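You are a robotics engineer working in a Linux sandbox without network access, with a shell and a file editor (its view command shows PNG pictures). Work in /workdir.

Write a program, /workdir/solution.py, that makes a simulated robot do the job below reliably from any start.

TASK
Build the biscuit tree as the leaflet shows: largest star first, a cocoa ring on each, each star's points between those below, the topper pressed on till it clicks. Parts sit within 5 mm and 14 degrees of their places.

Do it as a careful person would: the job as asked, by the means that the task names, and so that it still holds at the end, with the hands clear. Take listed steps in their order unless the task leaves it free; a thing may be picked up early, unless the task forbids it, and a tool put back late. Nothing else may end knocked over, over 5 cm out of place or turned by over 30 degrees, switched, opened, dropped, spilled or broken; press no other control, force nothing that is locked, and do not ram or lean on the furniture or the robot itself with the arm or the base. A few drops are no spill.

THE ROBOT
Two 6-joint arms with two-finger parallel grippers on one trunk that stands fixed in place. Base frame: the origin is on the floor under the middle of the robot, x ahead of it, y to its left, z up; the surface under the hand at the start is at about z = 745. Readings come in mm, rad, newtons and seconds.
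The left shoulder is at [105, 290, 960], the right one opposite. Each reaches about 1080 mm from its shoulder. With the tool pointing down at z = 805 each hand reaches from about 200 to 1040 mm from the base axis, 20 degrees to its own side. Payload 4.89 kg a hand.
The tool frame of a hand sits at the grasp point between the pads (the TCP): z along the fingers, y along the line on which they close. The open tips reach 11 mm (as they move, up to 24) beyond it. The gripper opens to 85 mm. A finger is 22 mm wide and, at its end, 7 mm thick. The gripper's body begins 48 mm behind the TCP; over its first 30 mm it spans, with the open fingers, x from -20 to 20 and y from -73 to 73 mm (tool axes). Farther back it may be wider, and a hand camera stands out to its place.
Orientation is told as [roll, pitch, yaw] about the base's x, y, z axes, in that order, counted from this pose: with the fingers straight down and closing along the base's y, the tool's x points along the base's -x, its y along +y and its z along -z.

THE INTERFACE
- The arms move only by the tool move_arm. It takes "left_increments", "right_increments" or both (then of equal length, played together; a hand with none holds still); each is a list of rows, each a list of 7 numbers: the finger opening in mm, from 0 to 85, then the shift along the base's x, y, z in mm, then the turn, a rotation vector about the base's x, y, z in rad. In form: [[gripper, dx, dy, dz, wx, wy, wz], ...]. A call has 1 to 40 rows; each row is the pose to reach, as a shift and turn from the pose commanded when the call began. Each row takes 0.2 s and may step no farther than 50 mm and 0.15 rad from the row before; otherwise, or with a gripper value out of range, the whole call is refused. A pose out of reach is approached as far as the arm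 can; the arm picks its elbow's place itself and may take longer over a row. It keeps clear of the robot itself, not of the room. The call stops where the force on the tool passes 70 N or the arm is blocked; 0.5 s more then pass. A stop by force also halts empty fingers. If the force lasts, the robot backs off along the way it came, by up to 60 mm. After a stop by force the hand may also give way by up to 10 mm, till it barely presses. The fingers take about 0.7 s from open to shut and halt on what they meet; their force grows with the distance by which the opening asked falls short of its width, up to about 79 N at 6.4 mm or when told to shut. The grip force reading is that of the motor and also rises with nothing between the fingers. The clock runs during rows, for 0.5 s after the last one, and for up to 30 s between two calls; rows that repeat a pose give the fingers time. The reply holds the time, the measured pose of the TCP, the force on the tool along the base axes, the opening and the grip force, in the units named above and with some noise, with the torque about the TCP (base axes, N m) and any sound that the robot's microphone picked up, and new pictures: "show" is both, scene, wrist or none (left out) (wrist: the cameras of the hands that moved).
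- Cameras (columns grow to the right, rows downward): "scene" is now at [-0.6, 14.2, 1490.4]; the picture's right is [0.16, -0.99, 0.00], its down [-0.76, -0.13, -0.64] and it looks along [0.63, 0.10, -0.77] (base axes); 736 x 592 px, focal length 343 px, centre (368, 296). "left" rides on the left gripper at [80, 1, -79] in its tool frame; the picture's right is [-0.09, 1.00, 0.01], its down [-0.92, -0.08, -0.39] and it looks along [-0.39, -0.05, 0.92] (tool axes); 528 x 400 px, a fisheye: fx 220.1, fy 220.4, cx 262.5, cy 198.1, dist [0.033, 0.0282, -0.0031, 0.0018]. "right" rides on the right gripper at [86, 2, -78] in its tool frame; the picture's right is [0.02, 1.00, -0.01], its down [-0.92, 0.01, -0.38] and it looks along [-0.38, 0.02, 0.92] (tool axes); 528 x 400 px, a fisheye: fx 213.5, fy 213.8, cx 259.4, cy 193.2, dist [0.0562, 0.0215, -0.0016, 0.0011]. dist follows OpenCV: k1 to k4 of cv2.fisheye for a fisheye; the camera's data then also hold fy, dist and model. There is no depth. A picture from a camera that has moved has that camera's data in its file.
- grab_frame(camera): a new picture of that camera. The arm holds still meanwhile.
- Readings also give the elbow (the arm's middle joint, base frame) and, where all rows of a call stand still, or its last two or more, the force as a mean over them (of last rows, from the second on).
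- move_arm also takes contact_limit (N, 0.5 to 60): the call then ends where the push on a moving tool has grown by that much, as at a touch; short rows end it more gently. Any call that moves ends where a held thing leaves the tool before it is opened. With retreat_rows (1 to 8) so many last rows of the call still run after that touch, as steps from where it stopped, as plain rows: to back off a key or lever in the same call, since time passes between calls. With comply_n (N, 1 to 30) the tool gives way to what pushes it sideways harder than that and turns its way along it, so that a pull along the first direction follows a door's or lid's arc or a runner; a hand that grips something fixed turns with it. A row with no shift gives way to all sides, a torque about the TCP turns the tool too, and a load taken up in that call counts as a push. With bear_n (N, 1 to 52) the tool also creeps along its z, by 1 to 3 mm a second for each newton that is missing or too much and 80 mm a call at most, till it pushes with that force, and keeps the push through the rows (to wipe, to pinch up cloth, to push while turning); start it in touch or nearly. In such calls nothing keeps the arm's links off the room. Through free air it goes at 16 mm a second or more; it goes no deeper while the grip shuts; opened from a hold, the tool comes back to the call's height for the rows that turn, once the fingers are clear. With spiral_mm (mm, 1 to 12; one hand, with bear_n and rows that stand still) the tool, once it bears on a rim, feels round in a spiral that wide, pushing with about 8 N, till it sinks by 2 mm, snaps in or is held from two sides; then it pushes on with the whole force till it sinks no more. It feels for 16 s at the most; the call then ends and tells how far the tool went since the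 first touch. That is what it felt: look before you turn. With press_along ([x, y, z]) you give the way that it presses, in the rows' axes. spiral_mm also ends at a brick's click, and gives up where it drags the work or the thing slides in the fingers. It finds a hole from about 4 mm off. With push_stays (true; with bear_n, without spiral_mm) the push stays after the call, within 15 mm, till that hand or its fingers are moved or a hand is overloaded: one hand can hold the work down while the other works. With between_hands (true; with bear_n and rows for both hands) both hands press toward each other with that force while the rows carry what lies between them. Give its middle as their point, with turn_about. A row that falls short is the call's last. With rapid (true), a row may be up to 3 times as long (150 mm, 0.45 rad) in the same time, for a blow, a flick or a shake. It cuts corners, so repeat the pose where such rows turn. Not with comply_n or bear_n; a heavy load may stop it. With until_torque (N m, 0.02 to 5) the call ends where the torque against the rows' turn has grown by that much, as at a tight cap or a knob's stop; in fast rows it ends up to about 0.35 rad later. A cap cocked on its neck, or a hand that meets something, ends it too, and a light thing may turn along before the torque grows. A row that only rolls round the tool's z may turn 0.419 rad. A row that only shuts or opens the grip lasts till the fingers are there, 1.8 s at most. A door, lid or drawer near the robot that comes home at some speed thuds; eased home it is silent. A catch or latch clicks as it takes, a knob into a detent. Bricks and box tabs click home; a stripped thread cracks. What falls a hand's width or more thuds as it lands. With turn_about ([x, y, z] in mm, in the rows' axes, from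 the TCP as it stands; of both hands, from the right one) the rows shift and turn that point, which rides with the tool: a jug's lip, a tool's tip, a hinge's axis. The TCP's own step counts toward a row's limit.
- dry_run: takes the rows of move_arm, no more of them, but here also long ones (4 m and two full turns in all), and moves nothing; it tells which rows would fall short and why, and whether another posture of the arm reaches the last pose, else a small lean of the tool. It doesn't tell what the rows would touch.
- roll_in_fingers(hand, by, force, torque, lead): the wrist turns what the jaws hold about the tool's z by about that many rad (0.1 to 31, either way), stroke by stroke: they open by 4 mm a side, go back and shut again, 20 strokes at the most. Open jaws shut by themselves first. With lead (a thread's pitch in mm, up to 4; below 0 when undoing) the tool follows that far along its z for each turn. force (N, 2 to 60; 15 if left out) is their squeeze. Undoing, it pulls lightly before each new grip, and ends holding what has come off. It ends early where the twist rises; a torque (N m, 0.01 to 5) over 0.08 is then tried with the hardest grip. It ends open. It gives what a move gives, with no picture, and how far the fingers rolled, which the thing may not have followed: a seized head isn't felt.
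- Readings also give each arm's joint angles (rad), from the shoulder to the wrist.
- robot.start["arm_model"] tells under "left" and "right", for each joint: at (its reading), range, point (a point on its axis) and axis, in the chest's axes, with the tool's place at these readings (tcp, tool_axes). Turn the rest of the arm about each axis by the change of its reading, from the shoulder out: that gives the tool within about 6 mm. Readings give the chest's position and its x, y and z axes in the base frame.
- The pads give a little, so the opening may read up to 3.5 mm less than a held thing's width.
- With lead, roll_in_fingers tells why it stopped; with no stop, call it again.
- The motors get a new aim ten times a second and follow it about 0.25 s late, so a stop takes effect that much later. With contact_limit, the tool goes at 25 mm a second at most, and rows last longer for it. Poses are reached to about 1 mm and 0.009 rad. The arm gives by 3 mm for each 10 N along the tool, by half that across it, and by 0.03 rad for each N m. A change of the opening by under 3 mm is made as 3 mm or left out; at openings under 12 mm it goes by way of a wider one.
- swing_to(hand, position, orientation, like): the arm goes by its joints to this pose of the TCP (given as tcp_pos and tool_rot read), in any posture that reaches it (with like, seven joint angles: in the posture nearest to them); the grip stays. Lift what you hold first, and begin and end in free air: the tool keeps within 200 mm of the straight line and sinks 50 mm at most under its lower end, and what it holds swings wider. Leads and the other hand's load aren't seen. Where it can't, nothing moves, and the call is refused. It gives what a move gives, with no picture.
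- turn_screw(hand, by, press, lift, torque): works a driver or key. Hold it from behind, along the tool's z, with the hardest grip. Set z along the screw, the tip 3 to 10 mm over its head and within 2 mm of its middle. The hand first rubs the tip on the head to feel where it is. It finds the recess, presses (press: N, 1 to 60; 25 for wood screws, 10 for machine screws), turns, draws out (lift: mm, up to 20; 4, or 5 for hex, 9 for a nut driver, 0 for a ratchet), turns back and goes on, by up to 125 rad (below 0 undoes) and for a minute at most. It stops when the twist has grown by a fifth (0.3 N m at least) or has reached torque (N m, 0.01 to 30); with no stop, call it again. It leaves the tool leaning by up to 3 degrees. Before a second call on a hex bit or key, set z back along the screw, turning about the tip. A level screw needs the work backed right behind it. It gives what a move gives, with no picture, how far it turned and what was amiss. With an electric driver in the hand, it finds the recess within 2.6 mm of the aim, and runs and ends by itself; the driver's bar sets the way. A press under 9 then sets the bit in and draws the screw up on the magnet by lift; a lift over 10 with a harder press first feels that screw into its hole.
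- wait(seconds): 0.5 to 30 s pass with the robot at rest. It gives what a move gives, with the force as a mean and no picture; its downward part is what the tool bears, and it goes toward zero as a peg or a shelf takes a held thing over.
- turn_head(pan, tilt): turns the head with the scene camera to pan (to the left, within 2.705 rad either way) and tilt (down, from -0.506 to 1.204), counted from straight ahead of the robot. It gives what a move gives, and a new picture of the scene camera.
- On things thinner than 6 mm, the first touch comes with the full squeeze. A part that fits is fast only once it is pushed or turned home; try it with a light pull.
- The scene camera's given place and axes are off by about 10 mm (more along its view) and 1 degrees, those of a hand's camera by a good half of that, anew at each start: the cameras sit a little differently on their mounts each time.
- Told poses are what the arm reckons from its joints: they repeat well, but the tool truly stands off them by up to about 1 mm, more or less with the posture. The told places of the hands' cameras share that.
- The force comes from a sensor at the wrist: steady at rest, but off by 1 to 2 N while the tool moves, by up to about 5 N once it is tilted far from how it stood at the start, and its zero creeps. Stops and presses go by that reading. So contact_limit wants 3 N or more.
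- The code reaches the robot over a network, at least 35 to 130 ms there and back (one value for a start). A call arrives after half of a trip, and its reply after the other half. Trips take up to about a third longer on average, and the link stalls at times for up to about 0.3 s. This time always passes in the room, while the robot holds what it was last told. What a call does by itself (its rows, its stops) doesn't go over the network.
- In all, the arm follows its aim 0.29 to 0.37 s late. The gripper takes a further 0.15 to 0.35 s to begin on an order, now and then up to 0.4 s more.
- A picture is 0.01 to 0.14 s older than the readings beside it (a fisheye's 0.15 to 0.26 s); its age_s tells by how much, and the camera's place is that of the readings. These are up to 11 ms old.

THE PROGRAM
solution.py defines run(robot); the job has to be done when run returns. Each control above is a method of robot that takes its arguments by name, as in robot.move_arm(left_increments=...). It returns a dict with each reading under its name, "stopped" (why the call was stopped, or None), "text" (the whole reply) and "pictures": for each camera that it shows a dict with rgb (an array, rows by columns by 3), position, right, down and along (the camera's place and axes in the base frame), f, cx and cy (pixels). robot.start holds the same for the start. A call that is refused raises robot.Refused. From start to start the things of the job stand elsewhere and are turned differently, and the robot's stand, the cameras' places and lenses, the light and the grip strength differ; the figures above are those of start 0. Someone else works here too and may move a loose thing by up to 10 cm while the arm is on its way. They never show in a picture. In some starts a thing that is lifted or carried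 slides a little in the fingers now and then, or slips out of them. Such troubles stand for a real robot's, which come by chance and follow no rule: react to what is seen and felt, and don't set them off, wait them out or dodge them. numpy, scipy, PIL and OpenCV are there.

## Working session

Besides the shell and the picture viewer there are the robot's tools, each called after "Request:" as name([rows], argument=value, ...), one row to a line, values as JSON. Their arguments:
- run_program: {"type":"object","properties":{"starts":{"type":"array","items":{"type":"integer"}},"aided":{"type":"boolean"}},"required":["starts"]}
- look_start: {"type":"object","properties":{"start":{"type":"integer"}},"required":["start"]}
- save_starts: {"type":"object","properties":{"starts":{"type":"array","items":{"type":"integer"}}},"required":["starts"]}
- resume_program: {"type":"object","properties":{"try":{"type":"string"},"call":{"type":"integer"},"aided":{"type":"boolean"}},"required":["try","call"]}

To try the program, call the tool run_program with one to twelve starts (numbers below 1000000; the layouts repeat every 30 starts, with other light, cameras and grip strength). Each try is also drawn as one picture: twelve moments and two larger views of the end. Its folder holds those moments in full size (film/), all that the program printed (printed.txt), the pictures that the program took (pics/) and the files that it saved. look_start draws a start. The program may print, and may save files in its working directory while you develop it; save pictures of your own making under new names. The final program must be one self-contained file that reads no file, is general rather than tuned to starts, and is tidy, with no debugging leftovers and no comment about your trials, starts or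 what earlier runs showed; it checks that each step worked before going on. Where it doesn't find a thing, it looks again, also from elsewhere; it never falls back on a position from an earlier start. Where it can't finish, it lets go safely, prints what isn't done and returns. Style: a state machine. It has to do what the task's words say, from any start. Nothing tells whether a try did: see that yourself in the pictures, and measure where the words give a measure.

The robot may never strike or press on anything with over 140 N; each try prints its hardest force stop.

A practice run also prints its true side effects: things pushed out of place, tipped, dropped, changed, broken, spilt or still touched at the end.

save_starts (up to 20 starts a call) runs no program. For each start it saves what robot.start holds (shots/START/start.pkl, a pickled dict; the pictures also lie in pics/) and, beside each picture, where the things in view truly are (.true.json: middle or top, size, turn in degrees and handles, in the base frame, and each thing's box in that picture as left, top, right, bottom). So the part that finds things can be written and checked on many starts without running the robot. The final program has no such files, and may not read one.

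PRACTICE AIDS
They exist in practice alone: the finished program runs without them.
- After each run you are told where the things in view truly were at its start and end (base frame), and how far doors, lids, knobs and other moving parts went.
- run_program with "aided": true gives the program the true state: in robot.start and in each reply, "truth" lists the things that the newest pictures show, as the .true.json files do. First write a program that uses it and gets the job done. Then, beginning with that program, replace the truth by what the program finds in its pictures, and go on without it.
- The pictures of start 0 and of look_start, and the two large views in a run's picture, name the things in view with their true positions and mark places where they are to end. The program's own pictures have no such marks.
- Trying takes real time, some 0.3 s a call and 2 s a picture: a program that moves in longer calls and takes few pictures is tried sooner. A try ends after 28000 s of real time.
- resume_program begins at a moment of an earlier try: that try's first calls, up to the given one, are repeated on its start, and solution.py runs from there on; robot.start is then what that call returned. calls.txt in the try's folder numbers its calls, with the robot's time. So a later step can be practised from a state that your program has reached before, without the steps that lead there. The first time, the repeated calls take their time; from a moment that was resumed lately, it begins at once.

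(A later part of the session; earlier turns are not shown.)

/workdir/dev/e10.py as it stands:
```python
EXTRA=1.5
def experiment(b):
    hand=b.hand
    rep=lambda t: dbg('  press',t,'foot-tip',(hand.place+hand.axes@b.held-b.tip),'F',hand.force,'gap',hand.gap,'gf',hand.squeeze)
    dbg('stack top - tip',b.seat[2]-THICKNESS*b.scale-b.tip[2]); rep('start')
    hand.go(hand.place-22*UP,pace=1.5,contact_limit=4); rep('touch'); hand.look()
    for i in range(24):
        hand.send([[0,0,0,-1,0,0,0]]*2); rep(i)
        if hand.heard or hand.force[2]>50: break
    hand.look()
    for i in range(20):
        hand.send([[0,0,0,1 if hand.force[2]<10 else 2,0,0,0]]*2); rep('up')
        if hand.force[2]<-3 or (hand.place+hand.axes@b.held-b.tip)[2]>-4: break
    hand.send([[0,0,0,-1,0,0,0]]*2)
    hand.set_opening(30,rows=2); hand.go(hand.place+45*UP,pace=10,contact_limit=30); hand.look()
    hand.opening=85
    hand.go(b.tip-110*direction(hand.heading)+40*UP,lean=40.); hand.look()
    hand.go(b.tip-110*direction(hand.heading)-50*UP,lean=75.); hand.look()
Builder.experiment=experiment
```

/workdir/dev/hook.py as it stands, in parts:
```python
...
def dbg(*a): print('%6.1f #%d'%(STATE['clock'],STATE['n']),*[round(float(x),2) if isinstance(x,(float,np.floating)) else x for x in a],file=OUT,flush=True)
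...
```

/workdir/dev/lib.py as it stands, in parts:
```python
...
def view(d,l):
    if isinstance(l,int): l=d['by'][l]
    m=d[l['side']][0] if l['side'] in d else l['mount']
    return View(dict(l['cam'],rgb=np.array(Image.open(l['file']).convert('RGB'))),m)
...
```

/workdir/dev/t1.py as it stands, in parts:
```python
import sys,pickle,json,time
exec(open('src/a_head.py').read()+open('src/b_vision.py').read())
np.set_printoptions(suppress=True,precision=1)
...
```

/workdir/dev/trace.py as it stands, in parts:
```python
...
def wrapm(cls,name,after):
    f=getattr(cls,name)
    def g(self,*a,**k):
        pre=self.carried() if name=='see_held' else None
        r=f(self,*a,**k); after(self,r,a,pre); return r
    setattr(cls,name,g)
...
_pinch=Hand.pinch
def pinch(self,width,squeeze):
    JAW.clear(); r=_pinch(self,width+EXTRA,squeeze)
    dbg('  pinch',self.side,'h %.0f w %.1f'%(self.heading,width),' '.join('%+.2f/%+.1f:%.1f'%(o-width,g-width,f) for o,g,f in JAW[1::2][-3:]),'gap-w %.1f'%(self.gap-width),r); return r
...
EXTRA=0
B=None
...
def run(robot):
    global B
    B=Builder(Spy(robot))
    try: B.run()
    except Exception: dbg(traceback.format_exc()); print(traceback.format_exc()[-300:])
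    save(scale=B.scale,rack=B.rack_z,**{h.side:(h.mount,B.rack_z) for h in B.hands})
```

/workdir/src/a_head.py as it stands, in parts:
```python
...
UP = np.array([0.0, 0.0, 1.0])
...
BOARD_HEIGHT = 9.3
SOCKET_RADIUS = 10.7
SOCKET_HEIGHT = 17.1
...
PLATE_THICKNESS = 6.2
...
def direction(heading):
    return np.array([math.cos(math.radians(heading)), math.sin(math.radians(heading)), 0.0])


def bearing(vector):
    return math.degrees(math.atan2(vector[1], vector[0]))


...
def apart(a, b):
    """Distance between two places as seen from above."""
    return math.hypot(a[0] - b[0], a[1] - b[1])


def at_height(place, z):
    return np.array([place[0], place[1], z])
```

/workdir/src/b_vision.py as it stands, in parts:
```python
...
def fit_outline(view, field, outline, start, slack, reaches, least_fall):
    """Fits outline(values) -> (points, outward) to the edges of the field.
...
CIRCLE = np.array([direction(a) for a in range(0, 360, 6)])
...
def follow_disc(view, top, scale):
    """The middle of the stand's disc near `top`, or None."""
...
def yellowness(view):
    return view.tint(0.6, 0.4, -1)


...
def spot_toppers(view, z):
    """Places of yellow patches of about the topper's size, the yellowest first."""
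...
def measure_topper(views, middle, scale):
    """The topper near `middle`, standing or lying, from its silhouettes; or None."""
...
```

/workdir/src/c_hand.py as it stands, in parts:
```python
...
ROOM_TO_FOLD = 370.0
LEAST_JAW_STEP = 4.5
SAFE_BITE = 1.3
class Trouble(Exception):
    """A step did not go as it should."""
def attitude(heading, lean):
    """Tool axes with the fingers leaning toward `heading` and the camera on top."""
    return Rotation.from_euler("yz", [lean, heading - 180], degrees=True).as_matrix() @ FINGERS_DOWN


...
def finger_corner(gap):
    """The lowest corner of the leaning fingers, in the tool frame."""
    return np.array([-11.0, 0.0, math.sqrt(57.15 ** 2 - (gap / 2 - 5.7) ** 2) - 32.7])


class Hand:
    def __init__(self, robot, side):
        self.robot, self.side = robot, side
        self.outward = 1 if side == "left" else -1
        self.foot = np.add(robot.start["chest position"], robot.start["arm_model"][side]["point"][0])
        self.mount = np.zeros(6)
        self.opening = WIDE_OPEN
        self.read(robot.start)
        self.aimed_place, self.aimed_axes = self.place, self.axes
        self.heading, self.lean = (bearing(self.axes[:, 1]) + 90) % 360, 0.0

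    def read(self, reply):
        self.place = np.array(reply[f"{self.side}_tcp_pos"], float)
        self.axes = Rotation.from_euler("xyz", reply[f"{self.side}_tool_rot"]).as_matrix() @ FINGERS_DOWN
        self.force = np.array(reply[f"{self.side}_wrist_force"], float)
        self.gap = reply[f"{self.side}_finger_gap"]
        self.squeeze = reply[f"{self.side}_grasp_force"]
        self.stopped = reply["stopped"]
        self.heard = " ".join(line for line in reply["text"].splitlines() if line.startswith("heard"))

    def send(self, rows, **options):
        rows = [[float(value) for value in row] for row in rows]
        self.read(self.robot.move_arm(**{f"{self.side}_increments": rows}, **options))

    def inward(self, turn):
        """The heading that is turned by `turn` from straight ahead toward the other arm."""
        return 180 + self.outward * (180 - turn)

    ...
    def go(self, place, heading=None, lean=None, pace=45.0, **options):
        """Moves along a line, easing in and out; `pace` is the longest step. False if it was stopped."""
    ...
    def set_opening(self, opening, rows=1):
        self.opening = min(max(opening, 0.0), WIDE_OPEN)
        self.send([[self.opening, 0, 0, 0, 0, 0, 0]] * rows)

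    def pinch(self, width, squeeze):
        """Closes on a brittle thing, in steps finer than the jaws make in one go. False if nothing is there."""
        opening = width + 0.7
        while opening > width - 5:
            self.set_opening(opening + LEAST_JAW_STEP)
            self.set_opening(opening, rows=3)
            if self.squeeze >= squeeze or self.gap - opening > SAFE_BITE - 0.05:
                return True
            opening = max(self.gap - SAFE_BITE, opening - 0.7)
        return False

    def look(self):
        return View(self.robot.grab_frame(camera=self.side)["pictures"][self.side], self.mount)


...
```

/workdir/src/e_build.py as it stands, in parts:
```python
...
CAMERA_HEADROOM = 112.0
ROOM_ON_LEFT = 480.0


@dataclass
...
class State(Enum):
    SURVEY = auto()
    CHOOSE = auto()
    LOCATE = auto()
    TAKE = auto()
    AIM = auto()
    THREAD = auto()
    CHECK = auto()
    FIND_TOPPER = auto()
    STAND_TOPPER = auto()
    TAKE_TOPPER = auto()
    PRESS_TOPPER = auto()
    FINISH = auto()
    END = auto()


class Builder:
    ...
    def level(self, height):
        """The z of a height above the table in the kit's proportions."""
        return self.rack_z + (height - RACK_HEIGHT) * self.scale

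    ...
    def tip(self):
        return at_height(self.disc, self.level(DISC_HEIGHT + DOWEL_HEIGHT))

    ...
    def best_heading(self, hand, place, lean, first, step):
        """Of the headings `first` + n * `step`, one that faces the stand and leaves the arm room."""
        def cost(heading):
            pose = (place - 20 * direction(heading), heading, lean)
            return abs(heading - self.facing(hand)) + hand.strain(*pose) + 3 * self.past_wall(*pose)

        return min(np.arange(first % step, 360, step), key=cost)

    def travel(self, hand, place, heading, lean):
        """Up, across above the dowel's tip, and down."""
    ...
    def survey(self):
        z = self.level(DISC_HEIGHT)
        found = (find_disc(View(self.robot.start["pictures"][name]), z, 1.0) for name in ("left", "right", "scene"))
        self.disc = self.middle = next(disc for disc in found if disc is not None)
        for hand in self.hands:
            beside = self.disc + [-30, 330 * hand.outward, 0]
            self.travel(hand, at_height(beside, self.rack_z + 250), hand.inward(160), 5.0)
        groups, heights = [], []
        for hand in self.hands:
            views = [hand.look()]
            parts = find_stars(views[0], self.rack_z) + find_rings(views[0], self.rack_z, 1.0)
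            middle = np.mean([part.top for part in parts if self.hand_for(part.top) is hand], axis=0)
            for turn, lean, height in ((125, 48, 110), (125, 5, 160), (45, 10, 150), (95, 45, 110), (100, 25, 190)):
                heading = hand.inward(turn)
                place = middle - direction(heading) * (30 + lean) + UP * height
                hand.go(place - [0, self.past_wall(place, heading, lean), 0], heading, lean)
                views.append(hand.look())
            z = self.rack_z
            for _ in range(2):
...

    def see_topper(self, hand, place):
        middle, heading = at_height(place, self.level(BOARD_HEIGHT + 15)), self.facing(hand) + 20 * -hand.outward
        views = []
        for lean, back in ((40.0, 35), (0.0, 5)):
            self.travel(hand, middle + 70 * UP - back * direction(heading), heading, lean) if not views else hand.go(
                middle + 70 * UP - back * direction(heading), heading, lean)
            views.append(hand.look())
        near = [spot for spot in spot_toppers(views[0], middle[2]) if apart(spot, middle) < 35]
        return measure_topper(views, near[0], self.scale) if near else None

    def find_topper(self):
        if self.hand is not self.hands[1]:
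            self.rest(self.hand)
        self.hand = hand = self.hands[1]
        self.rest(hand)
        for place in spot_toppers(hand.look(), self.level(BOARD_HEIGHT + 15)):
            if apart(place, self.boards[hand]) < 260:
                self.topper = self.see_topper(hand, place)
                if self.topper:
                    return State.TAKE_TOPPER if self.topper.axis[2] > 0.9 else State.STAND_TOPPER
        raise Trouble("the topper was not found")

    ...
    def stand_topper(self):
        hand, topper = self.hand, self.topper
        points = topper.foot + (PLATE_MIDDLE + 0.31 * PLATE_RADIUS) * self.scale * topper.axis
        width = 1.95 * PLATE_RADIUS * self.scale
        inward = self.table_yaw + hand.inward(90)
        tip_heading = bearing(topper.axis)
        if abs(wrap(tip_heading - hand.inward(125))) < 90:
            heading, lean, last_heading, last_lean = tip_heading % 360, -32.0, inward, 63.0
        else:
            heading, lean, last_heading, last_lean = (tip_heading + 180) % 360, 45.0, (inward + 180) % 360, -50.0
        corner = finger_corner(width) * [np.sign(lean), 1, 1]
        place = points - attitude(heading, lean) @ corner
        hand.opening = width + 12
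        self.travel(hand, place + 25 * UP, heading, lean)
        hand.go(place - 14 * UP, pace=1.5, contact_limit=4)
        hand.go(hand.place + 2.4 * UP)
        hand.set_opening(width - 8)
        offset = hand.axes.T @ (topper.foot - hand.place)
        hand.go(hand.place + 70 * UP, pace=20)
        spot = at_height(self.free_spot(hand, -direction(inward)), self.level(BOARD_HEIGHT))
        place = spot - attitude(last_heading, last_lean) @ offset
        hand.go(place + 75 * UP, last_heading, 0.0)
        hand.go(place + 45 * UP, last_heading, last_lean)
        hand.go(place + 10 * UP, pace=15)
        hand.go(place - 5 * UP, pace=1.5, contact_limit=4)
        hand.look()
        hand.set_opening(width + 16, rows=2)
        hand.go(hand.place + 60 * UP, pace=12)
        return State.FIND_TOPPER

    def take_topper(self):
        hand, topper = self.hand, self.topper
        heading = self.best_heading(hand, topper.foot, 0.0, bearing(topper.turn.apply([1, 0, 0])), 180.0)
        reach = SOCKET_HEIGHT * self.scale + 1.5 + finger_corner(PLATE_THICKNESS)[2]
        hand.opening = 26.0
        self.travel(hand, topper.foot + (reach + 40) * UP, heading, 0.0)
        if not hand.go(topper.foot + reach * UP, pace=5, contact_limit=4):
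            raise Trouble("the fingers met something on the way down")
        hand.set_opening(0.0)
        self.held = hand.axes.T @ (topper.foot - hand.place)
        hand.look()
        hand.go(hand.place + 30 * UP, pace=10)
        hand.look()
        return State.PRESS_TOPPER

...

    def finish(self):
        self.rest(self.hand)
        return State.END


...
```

View /workdir/v/m.png

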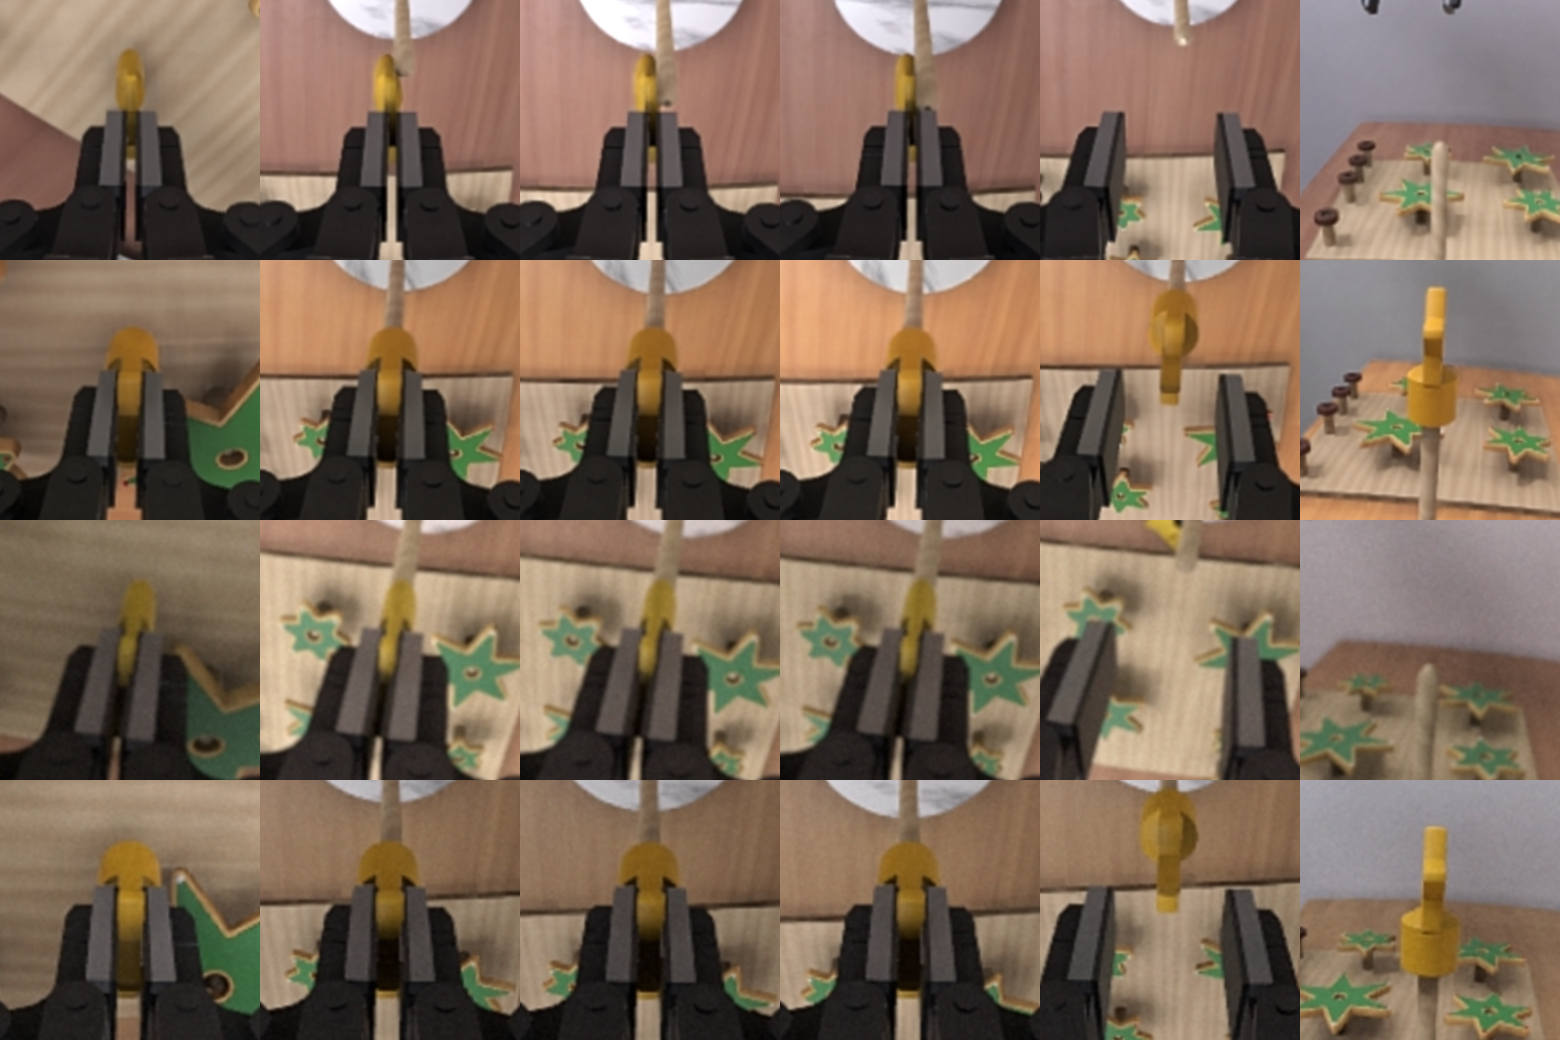

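```bash
cd /workdir && python3 - <<'E'
p='src/c_hand.py'; s=open(p).read()
s=s.replace("def pinch(self, width, squeeze):","def pinch(self, width, squeeze, bite=SAFE_BITE):").replace("> SAFE_BITE - 0.05","> bite - 0.05").replace("self.gap - SAFE_BITE,","self.gap - bite,")
s=s.replace("while opening > width - 5:","while opening > width - bite - 4:").replace("self.set_opening(opening + LEAST_JAW_STEP)","self.set_opening(opening + bite + LEAST_JAW_STEP)").replace("LEAST_JAW_STEP = 4.5","LEAST_JAW_STEP = 3.2")
s=s.replace('''        self.heard = " ".join(line for line in reply["text"].splitlines() if line.startswith("heard"))
''','''        heard = " ".join(line for line in reply["text"].splitlines() if line.startswith("heard"))
        self.clicked |= "snap" in heard or "click" in heard
''').replace("        self.read(robot.start)\n","        self.clicked = False\n        self.read(robot.start)\n")
s=s.replace('''    def look(self):''','''    def press(self, most):
        """Pushes down harder and harder till something clicks, and eases off again."""
        depth = 0.0
        while not self.clicked and self.force[2] < most and depth < most:
            self.send([[self.opening, 0, 0, -1.0, 0, 0, 0]] * 2)
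            depth += 1.0
        self.send([[self.opening, 0, 0, depth, 0, 0, 0]] * 2)

    def look(self):''')
open(p,'w').write(s)
p='src/b_vision.py'; s=open(p).read()
s+='''

def follow_socket(view, foot, scale):
    """The foot of an upright topper near where it is expected, by the near rim of its socket; or None."""
    spokes = CIRCLE[CIRCLE @ direction(bearing(view.origin - foot)) > 0.2]

    def outline(values):
        return at_height(values, foot[2]) + SOCKET_RADIUS * scale * spokes, spokes

    values, share = fit_outline(view, yellowness(view), outline, foot[:2], 5.0, (4, 2.5, 1.5), 0.01)
    return at_height(values, foot[2]) if share > 0.6 else None
'''
open(p,'w').write(s)
p='src/e_build.py'; s=open(p).read()
s=s.replace("    PRESS_TOPPER = auto()","    SET_TOPPER = auto()\n    PRESS_TOPPER = auto()")
a=s.index('    def see_topper'); b=s.index('    def find_topper')
s=s[:a]+'''    def see_topper(self, hand, place):
        middle, heading = at_height(place, self.level(BOARD_HEIGHT + 15)), self.table_yaw + hand.inward(105)
        self.travel(hand, middle + 70 * UP - 35 * direction(heading), heading, 40.0)
        views = [hand.look()]
        hand.go(middle + 70 * UP - 5 * direction(heading), lean=0.0)
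        views.append(hand.look())
        near = [spot for spot in spot_toppers(views[0], middle[2]) if apart(spot, middle) < 35]
        return measure_topper(views, near[0], self.scale) if near else None

'''+s[b:]
s=s.replace("        hand.set_opening(width - 8)\n","""        if not hand.pinch(width, *TOPPER_SQUEEZE):
            raise Trouble("the fingers found nothing")
""").replace("        hand.look()\n        hand.set_opening(width + 16","        hand.set_opening(width + 16")
s=s.replace('ROOM_ON_LEFT = 480.0','ROOM_ON_LEFT = 480.0\nTOPPER_SQUEEZE = (9.0, 3.2)\nMOST_PRESS = 34.0')
a=s.index('    def take_topper'); b=s.index('    def finish')
s=s[:a]+'''    def see_socket(self):
        """Where the foot of the held topper is."""
        hand = self.hand
        expected = hand.place + hand.axes @ self.held
        foot = follow_socket(hand.look(), expected, self.scale)
        if foot is None or apart(foot, expected) > 2.5:
            raise Trouble("the topper is not in the fingers as it should be")
        return foot

    def take_topper(self):
        hand, foot = self.hand, at_height(self.topper.foot + 21 * self.topper.axis, self.level(BOARD_HEIGHT))
        heading = self.best_heading(hand, foot, 0.0, bearing(self.topper.turn.apply([1, 0, 0])), 180.0)
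        width = 2 * SOCKET_RADIUS * self.scale
        reach = (finger_corner(width)[2] + 5) * UP
        hand.opening = width + 18
        self.travel(hand, foot + reach + 50 * UP, heading, 0.0)
        if not hand.go(foot + reach, pace=5, contact_limit=4):
            raise Trouble("the fingers met something on the way down")
        if not hand.pinch(width, *TOPPER_SQUEEZE):
            raise Trouble("the fingers found nothing")
        self.held = hand.axes.T @ (foot - hand.place) * [1, 0, 1]
        self.held = hand.axes.T @ (self.see_socket() - hand.place)
        return State.SET_TOPPER

    def set_topper(self):
        hand = self.hand
        heading = self.table_yaw + hand.inward(90)
        reach = -attitude(heading, 0.0) @ self.held
        self.travel(hand, self.tip + reach + 25 * UP - 80 * direction(heading), heading, 0.0)
        self.disc = follow_disc(hand.look(), self.disc, self.scale)
        if self.disc is None:
            raise Trouble("the stand was not seen")
        hand.clicked = False
        for ahead, aside in ((0, 0), (2, 0), (-2, 0), (0, 2), (0, -2), (4, 0), (-4, 0)):
            place = self.tip + reach + ahead * direction(heading) + aside * direction(heading + 90)
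            hand.go(place + 6 * UP, pace=25)
            self.see_socket()
            hand.go(place - 14 * UP, pace=1.5, contact_limit=7)
            if hand.place[2] < place[2] - 8:
                return State.PRESS_TOPPER
            hand.go(place + 6 * UP, pace=5)
        raise Trouble("the topper did not go onto the dowel")

    def press_topper(self):
        hand = self.hand
        seated = hand.place
        hand.set_opening(hand.opening + 14, rows=2)
        hand.go(seated + SOCKET_HEIGHT * self.scale * UP, pace=6)
        hand.set_opening(PLATE_THICKNESS + 3.5, rows=2)
        hand.go(seated + 7 * UP, pace=1.5, contact_limit=4)
        hand.press(MOST_PRESS)
        hand.go(hand.place + 4 * UP)
        hand.set_opening(40.0, rows=2)
        hand.go(hand.place + 50 * UP, pace=12)
        if not hand.clicked:
            raise Trouble("the topper did not click")
        return State.FINISH

'''+s[b:]
open(p,'w').write(s)
p='dev/trace.py'; s=open(p).read()
s=s.replace("def pinch(self,width,squeeze):","def pinch(self,width,*a):").replace("width+EXTRA,squeeze)","width+EXTRA,*a)")
s=s.replace("JAW=[]","""wrapm(Builder,'see_socket',lambda b,r,a,pre: dbg('  socket in tool',b.hand.axes.T@(r-b.hand.place),'held',b.held,'foot-tip',r-b.tip))
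wrapm(Builder,'set_topper',lambda b,r,a,pre: dbg('  set foot-tip',b.hand.place+b.hand.axes@b.held-b.tip,b.hand.force))
_press=Hand.press
def press(self,most):
    rec=[]; send=self.send
    def spy(rows): send(rows); rec.append('%.1f:%.0f'%(self.place[2]-B.tip[2],self.force[2]))
    self.send=spy; _press(self,most); del self.send; dbg('  press',self.clicked,self.gap,' '.join(rec))
Hand.press=press
JAW=[]""")
s=s.replace("print(traceback.format_exc()[-300:])\n","print(traceback.format_exc()[-300:]); dbg('FAIL',traceback.format_exc().splitlines()[-1]); B.hand.look(); B.robot.grab_frame(camera='scene')\n")
open(p,'w').write(s)
open('dev/e10.py','w').write('EXTRA=1.5\n')
E
./mk.sh dev/hook.py dev/trace.py dev/e10.py
```

```text
1106 solution.py
```

Request:
run_program(starts=[0,1,2,3,5,6,7,9], aided=true)

```text
start 0: the program ran to its end; ended at 98 s after 50 calls; force stops 0; side effects: tree star broken; picture: runs/015_start0/film.png
truly, at the start (base frame, mm): iced star biscuit middle [623.0, 549.0, 787.0], turned -12.0 degrees; cocoa ring biscuit middle [398.0, 566.0, 787.0], turned -83.0 degrees; iced star biscuit middle [513.0, 402.0, 787.0], turned 41.0 degrees; cocoa ring biscuit middle [405.0, 505.0, 787.0], turned -83.0 degrees; iced star biscuit middle [673.0, -102.0, 787.0], turned 55.0 degrees; cocoa ring biscuit middle [412.0, 443.0, 787.0], turned -83.0 degrees; iced star biscuit middle [644.0, 408.0, 787.0], turned -22.0 degrees; cocoa ring biscuit middle [424.0, 339.0, 787.0], turned -83.0 degrees; iced star biscuit middle [494.0, 548.0, 787.0], turned -111.0 degrees; cocoa ring biscuit middle [456.0, -111.0, 787.0], turned -78.0 degrees; iced star biscuit middle [576.0, -209.0, 787.0], turned -179.0 degrees; cocoa ring biscuit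 middle [468.0, -168.0, 787.0], turned -78.0 degrees; iced star biscuit middle [552.0, -108.0, 787.0], turned -165.0 degrees; cocoa ring biscuit middle [479.0, -224.0, 787.0], turned -78.0 degrees; iced star biscuit middle [699.0, -209.0, 787.0], turned 83.0 degrees; cocoa ring biscuit middle [491.0, -281.0, 787.0], turned -78.0 degrees
truly, at the end (base frame, mm): iced star biscuit middle [-10294.0, 23606.0, -59996.0], turned -12.0 degrees; cocoa ring biscuit middle [398.0, 566.0, 787.0], turned -83.0 degrees; iced star biscuit middle [513.0, 402.0, 787.0], turned 41.0 degrees; cocoa ring biscuit middle [405.0, 505.0, 787.0], turned -83.0 degrees; iced star biscuit middle [673.0, -102.0, 787.0], turned 55.0 degrees; cocoa ring biscuit middle [412.0, 443.0, 787.0], turned -83.0 degrees; iced star biscuit middle [644.0, 408.0, 787.0], turned -22.0 degrees; cocoa ring biscuit middle [424.0, 339.0, 787.0], turned -83.0 degrees; iced star biscuit middle [494.0, 548.0, 787.0], turned -111.0 degrees; cocoa ring biscuit middle [456.0, -111.0, 787.0], turned -78.0 degrees; iced star biscuit middle [576.0, -209.0, 787.0], turned -179.0 degrees; cocoa ring biscuit middle [468.0, -168.0, 787.0], turned -78.0 degrees; iced star biscuit middle [552.0, -108.0, 787.0], turned -165.0 degrees; cocoa ring biscuit middle [479.0, -224.0, 787.0], turned -78.0 degrees; iced star biscuit middle [699.0, -209.0, 787.0], turned 83.0 degrees; cocoa ring biscuit middle [491.0, -281.0, 787.0], turned -78.0 degrees
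ast):
  File "solution.py", line 1103, in run
    try: B.run()
         ~~~~~^^
  File "solution.py", line 664, in run
    state = getattr(self, state.name.lower())()
  File "solution.py", line 835, in take
    raise Trouble("the fingers found nothing")
<run_path>.Trouble: the fingers found nothing

start 1: the program ran to its end; ended at 1042 s after 631 calls; force stops 0; side effects: none; picture: runs/015_start1/film.png
truly, at the start (base frame, mm): iced star biscuit middle [551.0, 309.0, 786.0], turned -88.0 degrees; cocoa ring biscuit middle [430.0, 474.0, 786.0], turned -82.0 degrees; iced star biscuit middle [661.0, 461.0, 786.0], turned -28.0 degrees; cocoa ring biscuit middle [439.0, 412.0, 786.0], turned -82.0 degrees; iced star biscuit middle [664.0, -145.0, 786.0], turned -23.0 degrees; cocoa ring biscuit middle [447.0, 349.0, 786.0], turned -82.0 degrees; iced star biscuit middle [548.0, -237.0, 786.0], turned -4.0 degrees; cocoa ring biscuit middle [462.0, 243.0, 786.0], turned -82.0 degrees; iced star biscuit middle [686.0, 317.0, 786.0], turned -11.0 degrees; cocoa ring biscuit middle [443.0, -116.0, 786.0], turned -88.0 degrees; iced star biscuit middle [529.0, 458.0, 786.0], turned 111.0 degrees; cocoa ring biscuit middle [445.0, -176.0, 786.0], turned -88.0 degrees; iced star biscuit middle [541.0, -130.0, 786.0], turned -22.0 degrees; cocoa ring biscuit middle [447.0, -235.0, 786.0], turned -88.0 degrees; iced star biscuit middle [672.0, -257.0, 786.0], turned -11.0 degrees; cocoa ring biscuit middle [449.0, -295.0, 786.0], turned -88.0 degrees
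truly, at the end (base frame, mm): iced star biscuit middle [606.0, 81.0, 766.0], turned -85.0 degrees; cocoa ring biscuit middle [606.0, 81.0, 897.0], turned -13.0 degrees; iced star biscuit middle [606.0, 81.0, 784.0], turned -115.0 degrees; iced star biscuit middle [605.0, 82.0, 801.0], turned -25.0 degrees; iced star biscuit middle [606.0, 82.0, 819.0], turned 5.0 degrees; iced star biscuit middle [606.0, 81.0, 836.0], turned 34.0 degrees; iced star biscuit middle [606.0, 81.0, 853.0], turned -115.0 degrees; iced star biscuit middle [606.0, 81.0, 871.0], turned -25.0 degrees; iced star biscuit middle [606.0, 81.0, 888.0], turned -55.0 degrees; iced star biscuit middle [606.0, 82.0, 906.0], turned -25.0 degrees; cocoa ring biscuit middle [605.0, 81.0, 914.0], turned -113.0 degrees; marzipan topper middle [540.0, -337.0, 777.0], turned -180.0 degrees; marble tree stand middle [606.0, 81.0, 838.0], turned -104.0 degrees; large star board middle [579.0, 377.0, 765.0], turned -82.0 degrees; biscuit tree leaflet middle [903.0, 42.0, 875.0], turned -101.0 degrees; small star board middle [569.0, -231.0, 765.0], turned -88.0 degrees
()
    ~~~~~~~~~~~~~~~^^
  File "solution.py", line 1066, in g
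    r=f(self,*a,**k); after(self,r,a,pre); return r
  File "solution.py", line 957, in see_socket
    raise Trouble("the topper is not in the fingers as it should be")
<run_path>.Trouble: the topper is not in the fingers as it should be

start 2: the program ran to its end; ended at 214 s after 116 calls; force stops 0; side effects: tree star broken; picture: runs/015_start2/film.png
truly, at the start (base frame, mm): iced star biscuit middle [538.0, 336.0, 798.0], turned -29.0 degrees; cocoa ring biscuit middle [413.0, 503.0, 798.0], turned 155.0 degrees; iced star biscuit middle [745.0, -144.0, 798.0], turned 154.0 degrees; cocoa ring biscuit middle [423.0, 439.0, 798.0], turned -82.0 degrees; iced star biscuit middle [648.0, 493.0, 798.0], turned -35.0 degrees; cocoa ring biscuit middle [432.0, 376.0, 798.0], turned -82.0 degrees; iced star biscuit middle [674.0, 347.0, 798.0], turned -49.0 degrees; cocoa ring biscuit middle [448.0, 268.0, 798.0], turned -82.0 degrees; iced star biscuit middle [655.0, -264.0, 798.0], turned 5.0 degrees; cocoa ring biscuit middle [522.0, -173.0, 798.0], turned -73.0 degrees; iced star biscuit middle [513.0, 488.0, 798.0], turned -11.0 degrees; cocoa ring biscuit middle [539.0, -231.0, 798.0], turned -73.0 degrees; iced star biscuit middle [621.0, -161.0, 798.0], turned -7.0 degrees; cocoa ring biscuit middle [556.0, -289.0, 798.0], turned -4.0 degrees; iced star biscuit middle [783.0, -252.0, 798.0], turned -21.0 degrees; cocoa ring biscuit middle [574.0, -346.0, 798.0], turned -73.0 degrees
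truly, at the end (base frame, mm): iced star biscuit middle [640.0, 64.0, 778.0], turned -17.0 degrees; cocoa ring biscuit middle [413.0, 503.0, 798.0], turned 155.0 degrees; iced star biscuit middle [-11181.0, 25152.0, -59987.0], turned 153.0 degrees; cocoa ring biscuit middle [423.0, 439.0, 798.0], turned -82.0 degrees; iced star biscuit middle [648.0, 493.0, 798.0], turned -35.0 degrees; cocoa ring biscuit middle [432.0, 376.0, 798.0], turned -82.0 degrees; iced star biscuit middle [674.0, 347.0, 798.0], turned -49.0 degrees; cocoa ring biscuit middle [448.0, 268.0, 798.0], turned -82.0 degrees; iced star biscuit middle [655.0, -264.0, 798.0], turned 5.0 degrees; cocoa ring biscuit middle [640.0, 65.0, 787.0], turned -60.0 degrees; iced star biscuit middle [513.0, 488.0, 798.0], turned -11.0 degrees; cocoa ring biscuit middle [539.0, -231.0, 798.0], turned -73.0 degrees; iced star biscuit middle [621.0, -161.0, 798.0], turned -7.0 degrees; cocoa ring biscuit middle [556.0, -289.0, 798.0], turned -4.0 degrees; iced star biscuit middle [783.0, -252.0, 798.0], turned -21.0 degrees; cocoa ring biscuit middle [574.0, -346.0, 798.0], turned -73.0 degrees
ast):
  File "solution.py", line 1103, in run
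    try: B.run()
         ~~~~~^^
  File "solution.py", line 664, in run
    state = getattr(self, state.name.lower())()
  File "solution.py", line 835, in take
    raise Trouble("the fingers found nothing")
<run_path>.Trouble: the fingers found nothing

start 3: the program ran to its end; ended at 100 s after 49 calls; force stops 0; side effects: tree star broken; picture: runs/015_start3/film.png
truly, at the start (base frame, mm): iced star biscuit middle [499.0, 419.0, 781.0], turned -43.0 degrees; cocoa ring biscuit middle [414.0, 594.0, 781.0], turned -93.0 degrees; iced star biscuit middle [628.0, 543.0, 781.0], turned 142.0 degrees; cocoa ring biscuit middle [411.0, 534.0, 781.0], turned -93.0 degrees; iced star biscuit middle [626.0, 404.0, 781.0], turned -73.0 degrees; cocoa ring biscuit middle [409.0, 474.0, 781.0], turned -93.0 degrees; iced star biscuit middle [704.0, -56.0, 781.0], turned 22.0 degrees; cocoa ring biscuit middle [404.0, 372.0, 781.0], turned -93.0 degrees; iced star biscuit middle [583.0, -126.0, 781.0], turned -40.0 degrees; cocoa ring biscuit middle [501.0, 1.0, 781.0], turned -96.0 degrees; iced star biscuit middle [503.0, 562.0, 781.0], turned -110.0 degrees; cocoa ring biscuit middle [495.0, -55.0, 781.0], turned -96.0 degrees; iced star biscuit middle [591.0, -24.0, 781.0], turned 175.0 degrees; cocoa ring biscuit middle [488.0, -111.0, 781.0], turned -96.0 degrees; iced star biscuit middle [697.0, -162.0, 781.0], turned -19.0 degrees; cocoa ring biscuit middle [482.0, -167.0, 781.0], turned -96.0 degrees
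truly, at the end (base frame, mm): iced star biscuit middle [-10811.0, 23373.0, -60001.0], turned -44.0 degrees; iced star biscuit middle [628.0, 543.0, 781.0], turned 142.0 degrees; cocoa ring biscuit middle [411.0, 534.0, 781.0], turned -93.0 degrees; iced star biscuit middle [626.0, 404.0, 781.0], turned -73.0 degrees; cocoa ring biscuit middle [409.0, 474.0, 781.0], turned -93.0 degrees; iced star biscuit middle [704.0, -56.0, 781.0], turned 22.0 degrees; cocoa ring biscuit middle [404.0, 372.0, 781.0], turned -93.0 degrees; iced star biscuit middle [583.0, -126.0, 781.0], turned -40.0 degrees; cocoa ring biscuit middle [501.0, 1.0, 781.0], turned -96.0 degrees; iced star biscuit middle [503.0, 562.0, 781.0], turned -110.0 degrees; cocoa ring biscuit middle [495.0, -55.0, 781.0], turned -96.0 degrees; iced star biscuit middle [591.0, -24.0, 781.0], turned 175.0 degrees; cocoa ring biscuit middle [488.0, -111.0, 781.0], turned -96.0 degrees; iced star biscuit middle [697.0, -162.0, 781.0], turned -19.0 degrees; cocoa ring biscuit middle [482.0, -167.0, 781.0], turned -96.0 degrees; iced star biscuit middle [684.0, -240.0, 781.0], turned -8.0 degrees
ast):
  File "solution.py", line 1103, in run
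    try: B.run()
         ~~~~~^^
  File "solution.py", line 664, in run
    state = getattr(self, state.name.lower())()
  File "solution.py", line 835, in take
    raise Trouble("the fingers found nothing")
<run_path>.Trouble: the fingers found nothing

start 5: the program ran to its end; ended at 1025 s after 590 calls; force stops 0; side effects: tree ring is still touched; picture: runs/015_start5/film.png
truly, at the start (base frame, mm): iced star biscuit middle [521.0, 229.0, 786.0], turned -153.0 degrees; cocoa ring biscuit middle [455.0, 423.0, 786.0], turned -99.0 degrees; iced star biscuit middle [678.0, -261.0, 786.0], turned 74.0 degrees; cocoa ring biscuit middle [444.0, 361.0, 786.0], turned -99.0 degrees; iced star biscuit middle [671.0, 343.0, 786.0], turned 55.0 degrees; cocoa ring biscuit middle [434.0, 298.0, 786.0], turned -99.0 degrees; iced star biscuit middle [551.0, -338.0, 786.0], turned 29.0 degrees; cocoa ring biscuit middle [416.0, 192.0, 786.0], turned -99.0 degrees; iced star biscuit middle [652.0, 198.0, 786.0], turned 88.0 degrees; cocoa ring biscuit middle [462.0, -205.0, 786.0], turned -95.0 degrees; iced star biscuit middle [544.0, 379.0, 786.0], turned -44.0 degrees; cocoa ring biscuit middle [457.0, -265.0, 786.0], turned -95.0 degrees; iced star biscuit middle [558.0, -231.0, 786.0], turned 179.0 degrees; cocoa ring biscuit middle [452.0, -324.0, 786.0], turned -95.0 degrees; iced star biscuit middle [672.0, -373.0, 786.0], turned -110.0 degrees; cocoa ring biscuit middle [447.0, -383.0, 786.0], turned -95.0 degrees
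truly, at the end (base frame, mm): iced star biscuit middle [586.0, -36.0, 767.0], turned -157.0 degrees; cocoa ring biscuit middle [586.0, -37.0, 919.0], turned 20.0 degrees; iced star biscuit middle [586.0, -36.0, 784.0], turned 53.0 degrees; cocoa ring biscuit middle [586.0, -37.0, 879.0], turned -25.0 degrees; iced star biscuit middle [586.0, -37.0, 801.0], turned 143.0 degrees; iced star biscuit middle [585.0, -36.0, 819.0], turned 53.0 degrees; iced star biscuit middle [586.0, -36.0, 836.0], turned 143.0 degrees; iced star biscuit middle [587.0, -36.0, 853.0], turned 53.0 degrees; iced star biscuit middle [586.0, -36.0, 871.0], turned -157.0 degrees; iced star biscuit middle [586.0, -36.0, 888.0], turned -127.0 degrees; iced star biscuit middle [586.0, -37.0, 905.0], turned 142.0 degrees; cocoa ring biscuit middle [585.0, -36.0, 897.0], turned -124.0 degrees; marzipan topper middle [556.0, -419.0, 778.0], turned -40.0 degrees; marble tree stand middle [586.0, -36.0, 838.0], turned -92.0 degrees; small star board middle [573.0, -335.0, 765.0], turned -95.0 degrees; biscuit tree leaflet middle [881.0, -51.0, 876.0], turned -89.0 degrees
~~~~~~~~~~~^^^^^^^^^^^^^
  File "solution.py", line 1066, in g
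    r=f(self,*a,**k); after(self,r,a,pre); return r
  File "solution.py", line 743, in see_held
    raise Trouble("the biscuit is not in the fingers as it should be")
<run_path>.Trouble: the biscuit is not in the fingers as it should be

start 6: the program ran to its end; ended at 170 s after 87 calls; force stops 0; side effects: none; picture: runs/015_start6/film.png
truly, at the start (base frame, mm): iced star biscuit middle [618.0, 181.0, 797.0], turned 131.0 degrees; cocoa ring biscuit middle [485.0, 332.0, 797.0], turned -77.0 degrees; iced star biscuit middle [712.0, 341.0, 797.0], turned -61.0 degrees; cocoa ring biscuit middle [499.0, 271.0, 797.0], turned -77.0 degrees; iced star biscuit middle [749.0, 202.0, 797.0], turned 82.0 degrees; cocoa ring biscuit middle [513.0, 210.0, 797.0], turned -77.0 degrees; iced star biscuit middle [705.0, -314.0, 797.0], turned -69.0 degrees; cocoa ring biscuit middle [537.0, 108.0, 797.0], turned -77.0 degrees; iced star biscuit middle [596.0, -409.0, 797.0], turned 24.0 degrees; cocoa ring biscuit middle [488.0, -296.0, 797.0], turned -56.0 degrees; iced star biscuit middle [583.0, 325.0, 797.0], turned 34.0 degrees; cocoa ring biscuit middle [492.0, -354.0, 797.0], turned -86.0 degrees; iced star biscuit middle [584.0, -304.0, 797.0], turned -20.0 degrees; cocoa ring biscuit middle [497.0, -412.0, 797.0], turned -86.0 degrees; iced star biscuit middle [719.0, -424.0, 797.0], turned -9.0 degrees; cocoa ring biscuit middle [501.0, -471.0, 797.0], turned -86.0 degrees
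truly, at the end (base frame, mm): iced star biscuit middle [659.0, -65.0, 778.0], turned 159.0 degrees; cocoa ring biscuit middle [485.0, 332.0, 797.0], turned -77.0 degrees; iced star biscuit middle [712.0, 341.0, 797.0], turned -61.0 degrees; cocoa ring biscuit middle [499.0, 271.0, 797.0], turned -77.0 degrees; iced star biscuit middle [749.0, 202.0, 797.0], turned 82.0 degrees; cocoa ring biscuit middle [513.0, 210.0, 797.0], turned -77.0 degrees; iced star biscuit middle [705.0, -314.0, 797.0], turned -69.0 degrees; cocoa ring biscuit middle [659.0, -65.0, 787.0], turned -99.0 degrees; iced star biscuit middle [596.0, -409.0, 797.0], turned 24.0 degrees; cocoa ring biscuit middle [488.0, -296.0, 797.0], turned -56.0 degrees; iced star biscuit middle [583.0, 325.0, 797.0], turned 34.0 degrees; cocoa ring biscuit middle [492.0, -354.0, 797.0], turned -86.0 degrees; iced star biscuit middle [584.0, -304.0, 797.0], turned -20.0 degrees; cocoa ring biscuit middle [497.0, -412.0, 797.0], turned -86.0 degrees; iced star biscuit middle [719.0, -424.0, 797.0], turned -9.0 degrees; cocoa ring biscuit middle [501.0, -471.0, 797.0], turned -86.0 degrees
  ~~~~~~~^^^^^^^^^^^^^^^^^^^^^^^^^^^^^^^^^^^^
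  File "solution.py", line 1047, in go
    r=_go(self,place,heading,lean,**kw)
  File "solution.py", line 514, in go
    raise Trouble(f"the {self.side} hand did not get where it was sent")
<run_path>.Trouble: the left hand did not get where it was sent

start 7: the program ran to its end; ended at 477 s after 277 calls; force stops 0; side effects: tree ring is still touched; picture: runs/015_start7/film.png
truly, at the start (base frame, mm): iced star biscuit middle [633.0, 351.0, 780.0], turned 119.0 degrees; cocoa ring biscuit middle [412.0, 367.0, 780.0], turned -83.0 degrees; iced star biscuit middle [525.0, 207.0, 780.0], turned -71.0 degrees; cocoa ring biscuit middle [419.0, 307.0, 780.0], turned -83.0 degrees; iced star biscuit middle [656.0, -202.0, 780.0], turned 46.0 degrees; cocoa ring biscuit middle [426.0, 247.0, 780.0], turned 92.0 degrees; iced star biscuit middle [550.0, -296.0, 780.0], turned 3.0 degrees; cocoa ring biscuit middle [438.0, 145.0, 780.0], turned -83.0 degrees; iced star biscuit middle [654.0, 213.0, 780.0], turned -129.0 degrees; cocoa ring biscuit middle [443.0, -188.0, 780.0], turned -140.0 degrees; iced star biscuit middle [506.0, 350.0, 780.0], turned -28.0 degrees; cocoa ring biscuit middle [449.0, -244.0, 780.0], turned -85.0 degrees; iced star biscuit middle [538.0, -194.0, 780.0], turned -109.0 degrees; cocoa ring biscuit middle [454.0, -301.0, 780.0], turned -85.0 degrees; iced star biscuit middle [671.0, -308.0, 780.0], turned -8.0 degrees; cocoa ring biscuit middle [459.0, -358.0, 780.0], turned -85.0 degrees
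truly, at the end (base frame, mm): iced star biscuit middle [610.0, 20.0, 762.0], turned 96.0 degrees; cocoa ring biscuit middle [412.0, 367.0, 780.0], turned -83.0 degrees; iced star biscuit middle [610.0, 20.0, 778.0], turned -114.0 degrees; cocoa ring biscuit middle [419.0, 307.0, 780.0], turned -83.0 degrees; iced star biscuit middle [610.0, 21.0, 795.0], turned 36.0 degrees; cocoa ring biscuit middle [610.0, 20.0, 803.0], turned 121.0 degrees; iced star biscuit middle [610.0, 21.0, 812.0], turned 6.0 degrees; iced star biscuit middle [654.0, 213.0, 780.0], turned -129.0 degrees; iced star biscuit middle [506.0, 350.0, 780.0], turned -28.0 degrees; cocoa ring biscuit middle [610.0, 21.0, 824.0], turned -112.0 degrees; iced star biscuit middle [538.0, -194.0, 780.0], turned -109.0 degrees; cocoa ring biscuit middle [454.0, -301.0, 780.0], turned -85.0 degrees; iced star biscuit middle [671.0, -308.0, 780.0], turned -8.0 degrees; cocoa ring biscuit middle [459.0, -358.0, 780.0], turned -85.0 degrees; iced star biscuit middle [674.0, -388.0, 780.0], turned 3.0 degrees; cocoa ring biscuit middle [465.0, -414.0, 780.0], turned -85.0 degrees
~~~~~~~~~~~^^^^^^^^^^^^^
  File "solution.py", line 1066, in g
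    r=f(self,*a,**k); after(self,r,a,pre); return r
  File "solution.py", line 743, in see_held
    raise Trouble("the biscuit is not in the fingers as it should be")
<run_path>.Trouble: the biscuit is not in the fingers as it should be

start 9: the program ran to its end; ended at 61 s after 28 calls; force stops 0; side effects: none; picture: runs/015_start9/film.png
truly, at the start (base frame, mm): iced star biscuit middle [766.0, 422.0, 779.0], turned -128.0 degrees; cocoa ring biscuit middle [544.0, 478.0, 779.0], turned -93.0 degrees; iced star biscuit middle [718.0, -168.0, 779.0], turned 4.0 degrees; cocoa ring biscuit middle [540.0, 415.0, 779.0], turned -93.0 degrees; iced star biscuit middle [630.0, 294.0, 779.0], turned 1.0 degrees; cocoa ring biscuit middle [537.0, 353.0, 779.0], turned -93.0 degrees; iced star biscuit middle [763.0, 277.0, 779.0], turned 124.0 degrees; cocoa ring biscuit middle [531.0, 247.0, 779.0], turned -93.0 degrees; iced star biscuit middle [588.0, -236.0, 779.0], turned 38.0 degrees; cocoa ring biscuit middle [508.0, -100.0, 779.0], turned -99.0 degrees; iced star biscuit middle [637.0, 444.0, 779.0], turned -79.0 degrees; cocoa ring biscuit middle [500.0, -158.0, 779.0], turned -99.0 degrees; iced star biscuit middle [602.0, -131.0, 779.0], turned -88.0 degrees; cocoa ring biscuit middle [491.0, -216.0, 779.0], turned -99.0 degrees; iced star biscuit middle [706.0, -279.0, 779.0], turned 73.0 degrees; cocoa ring biscuit middle [482.0, -275.0, 779.0], turned -99.0 degrees
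truly, at the end (base frame, mm): iced star biscuit middle [766.0, 422.0, 779.0], turned -128.0 degrees; cocoa ring biscuit middle [544.0, 478.0, 779.0], turned -93.0 degrees; iced star biscuit middle [718.0, -168.0, 779.0], turned 4.0 degrees; cocoa ring biscuit middle [540.0, 415.0, 779.0], turned -93.0 degrees; iced star biscuit middle [630.0, 294.0, 779.0], turned 1.0 degrees; cocoa ring biscuit middle [537.0, 353.0, 779.0], turned -93.0 degrees; iced star biscuit middle [763.0, 277.0, 779.0], turned 124.0 degrees; cocoa ring biscuit middle [531.0, 247.0, 779.0], turned -93.0 degrees; iced star biscuit middle [588.0, -236.0, 779.0], turned 38.0 degrees; cocoa ring biscuit middle [508.0, -100.0, 779.0], turned -99.0 degrees; iced star biscuit middle [637.0, 444.0, 779.0], turned -79.0 degrees; cocoa ring biscuit middle [500.0, -158.0, 779.0], turned -99.0 degrees; iced star biscuit middle [602.0, -131.0, 779.0], turned -88.0 degrees; cocoa ring biscuit middle [491.0, -216.0, 779.0], turned -99.0 degrees; iced star biscuit middle [706.0, -279.0, 779.0], turned 73.0 degrees; cocoa ring biscuit middle [482.0, -275.0, 779.0], turned -99.0 degrees
  ~~~~~~~^^^^^^^^^^^^^^^^^^^^^^^^^^^^^^^^^^^^
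  File "solution.py", line 1047, in go
    r=_go(self,place,heading,lean,**kw)
  File "solution.py", line 514, in go
    raise Trouble(f"the {self.side} hand did not get where it was sent")
<run_path>.Trouble: the left hand did not get where it was sent
```

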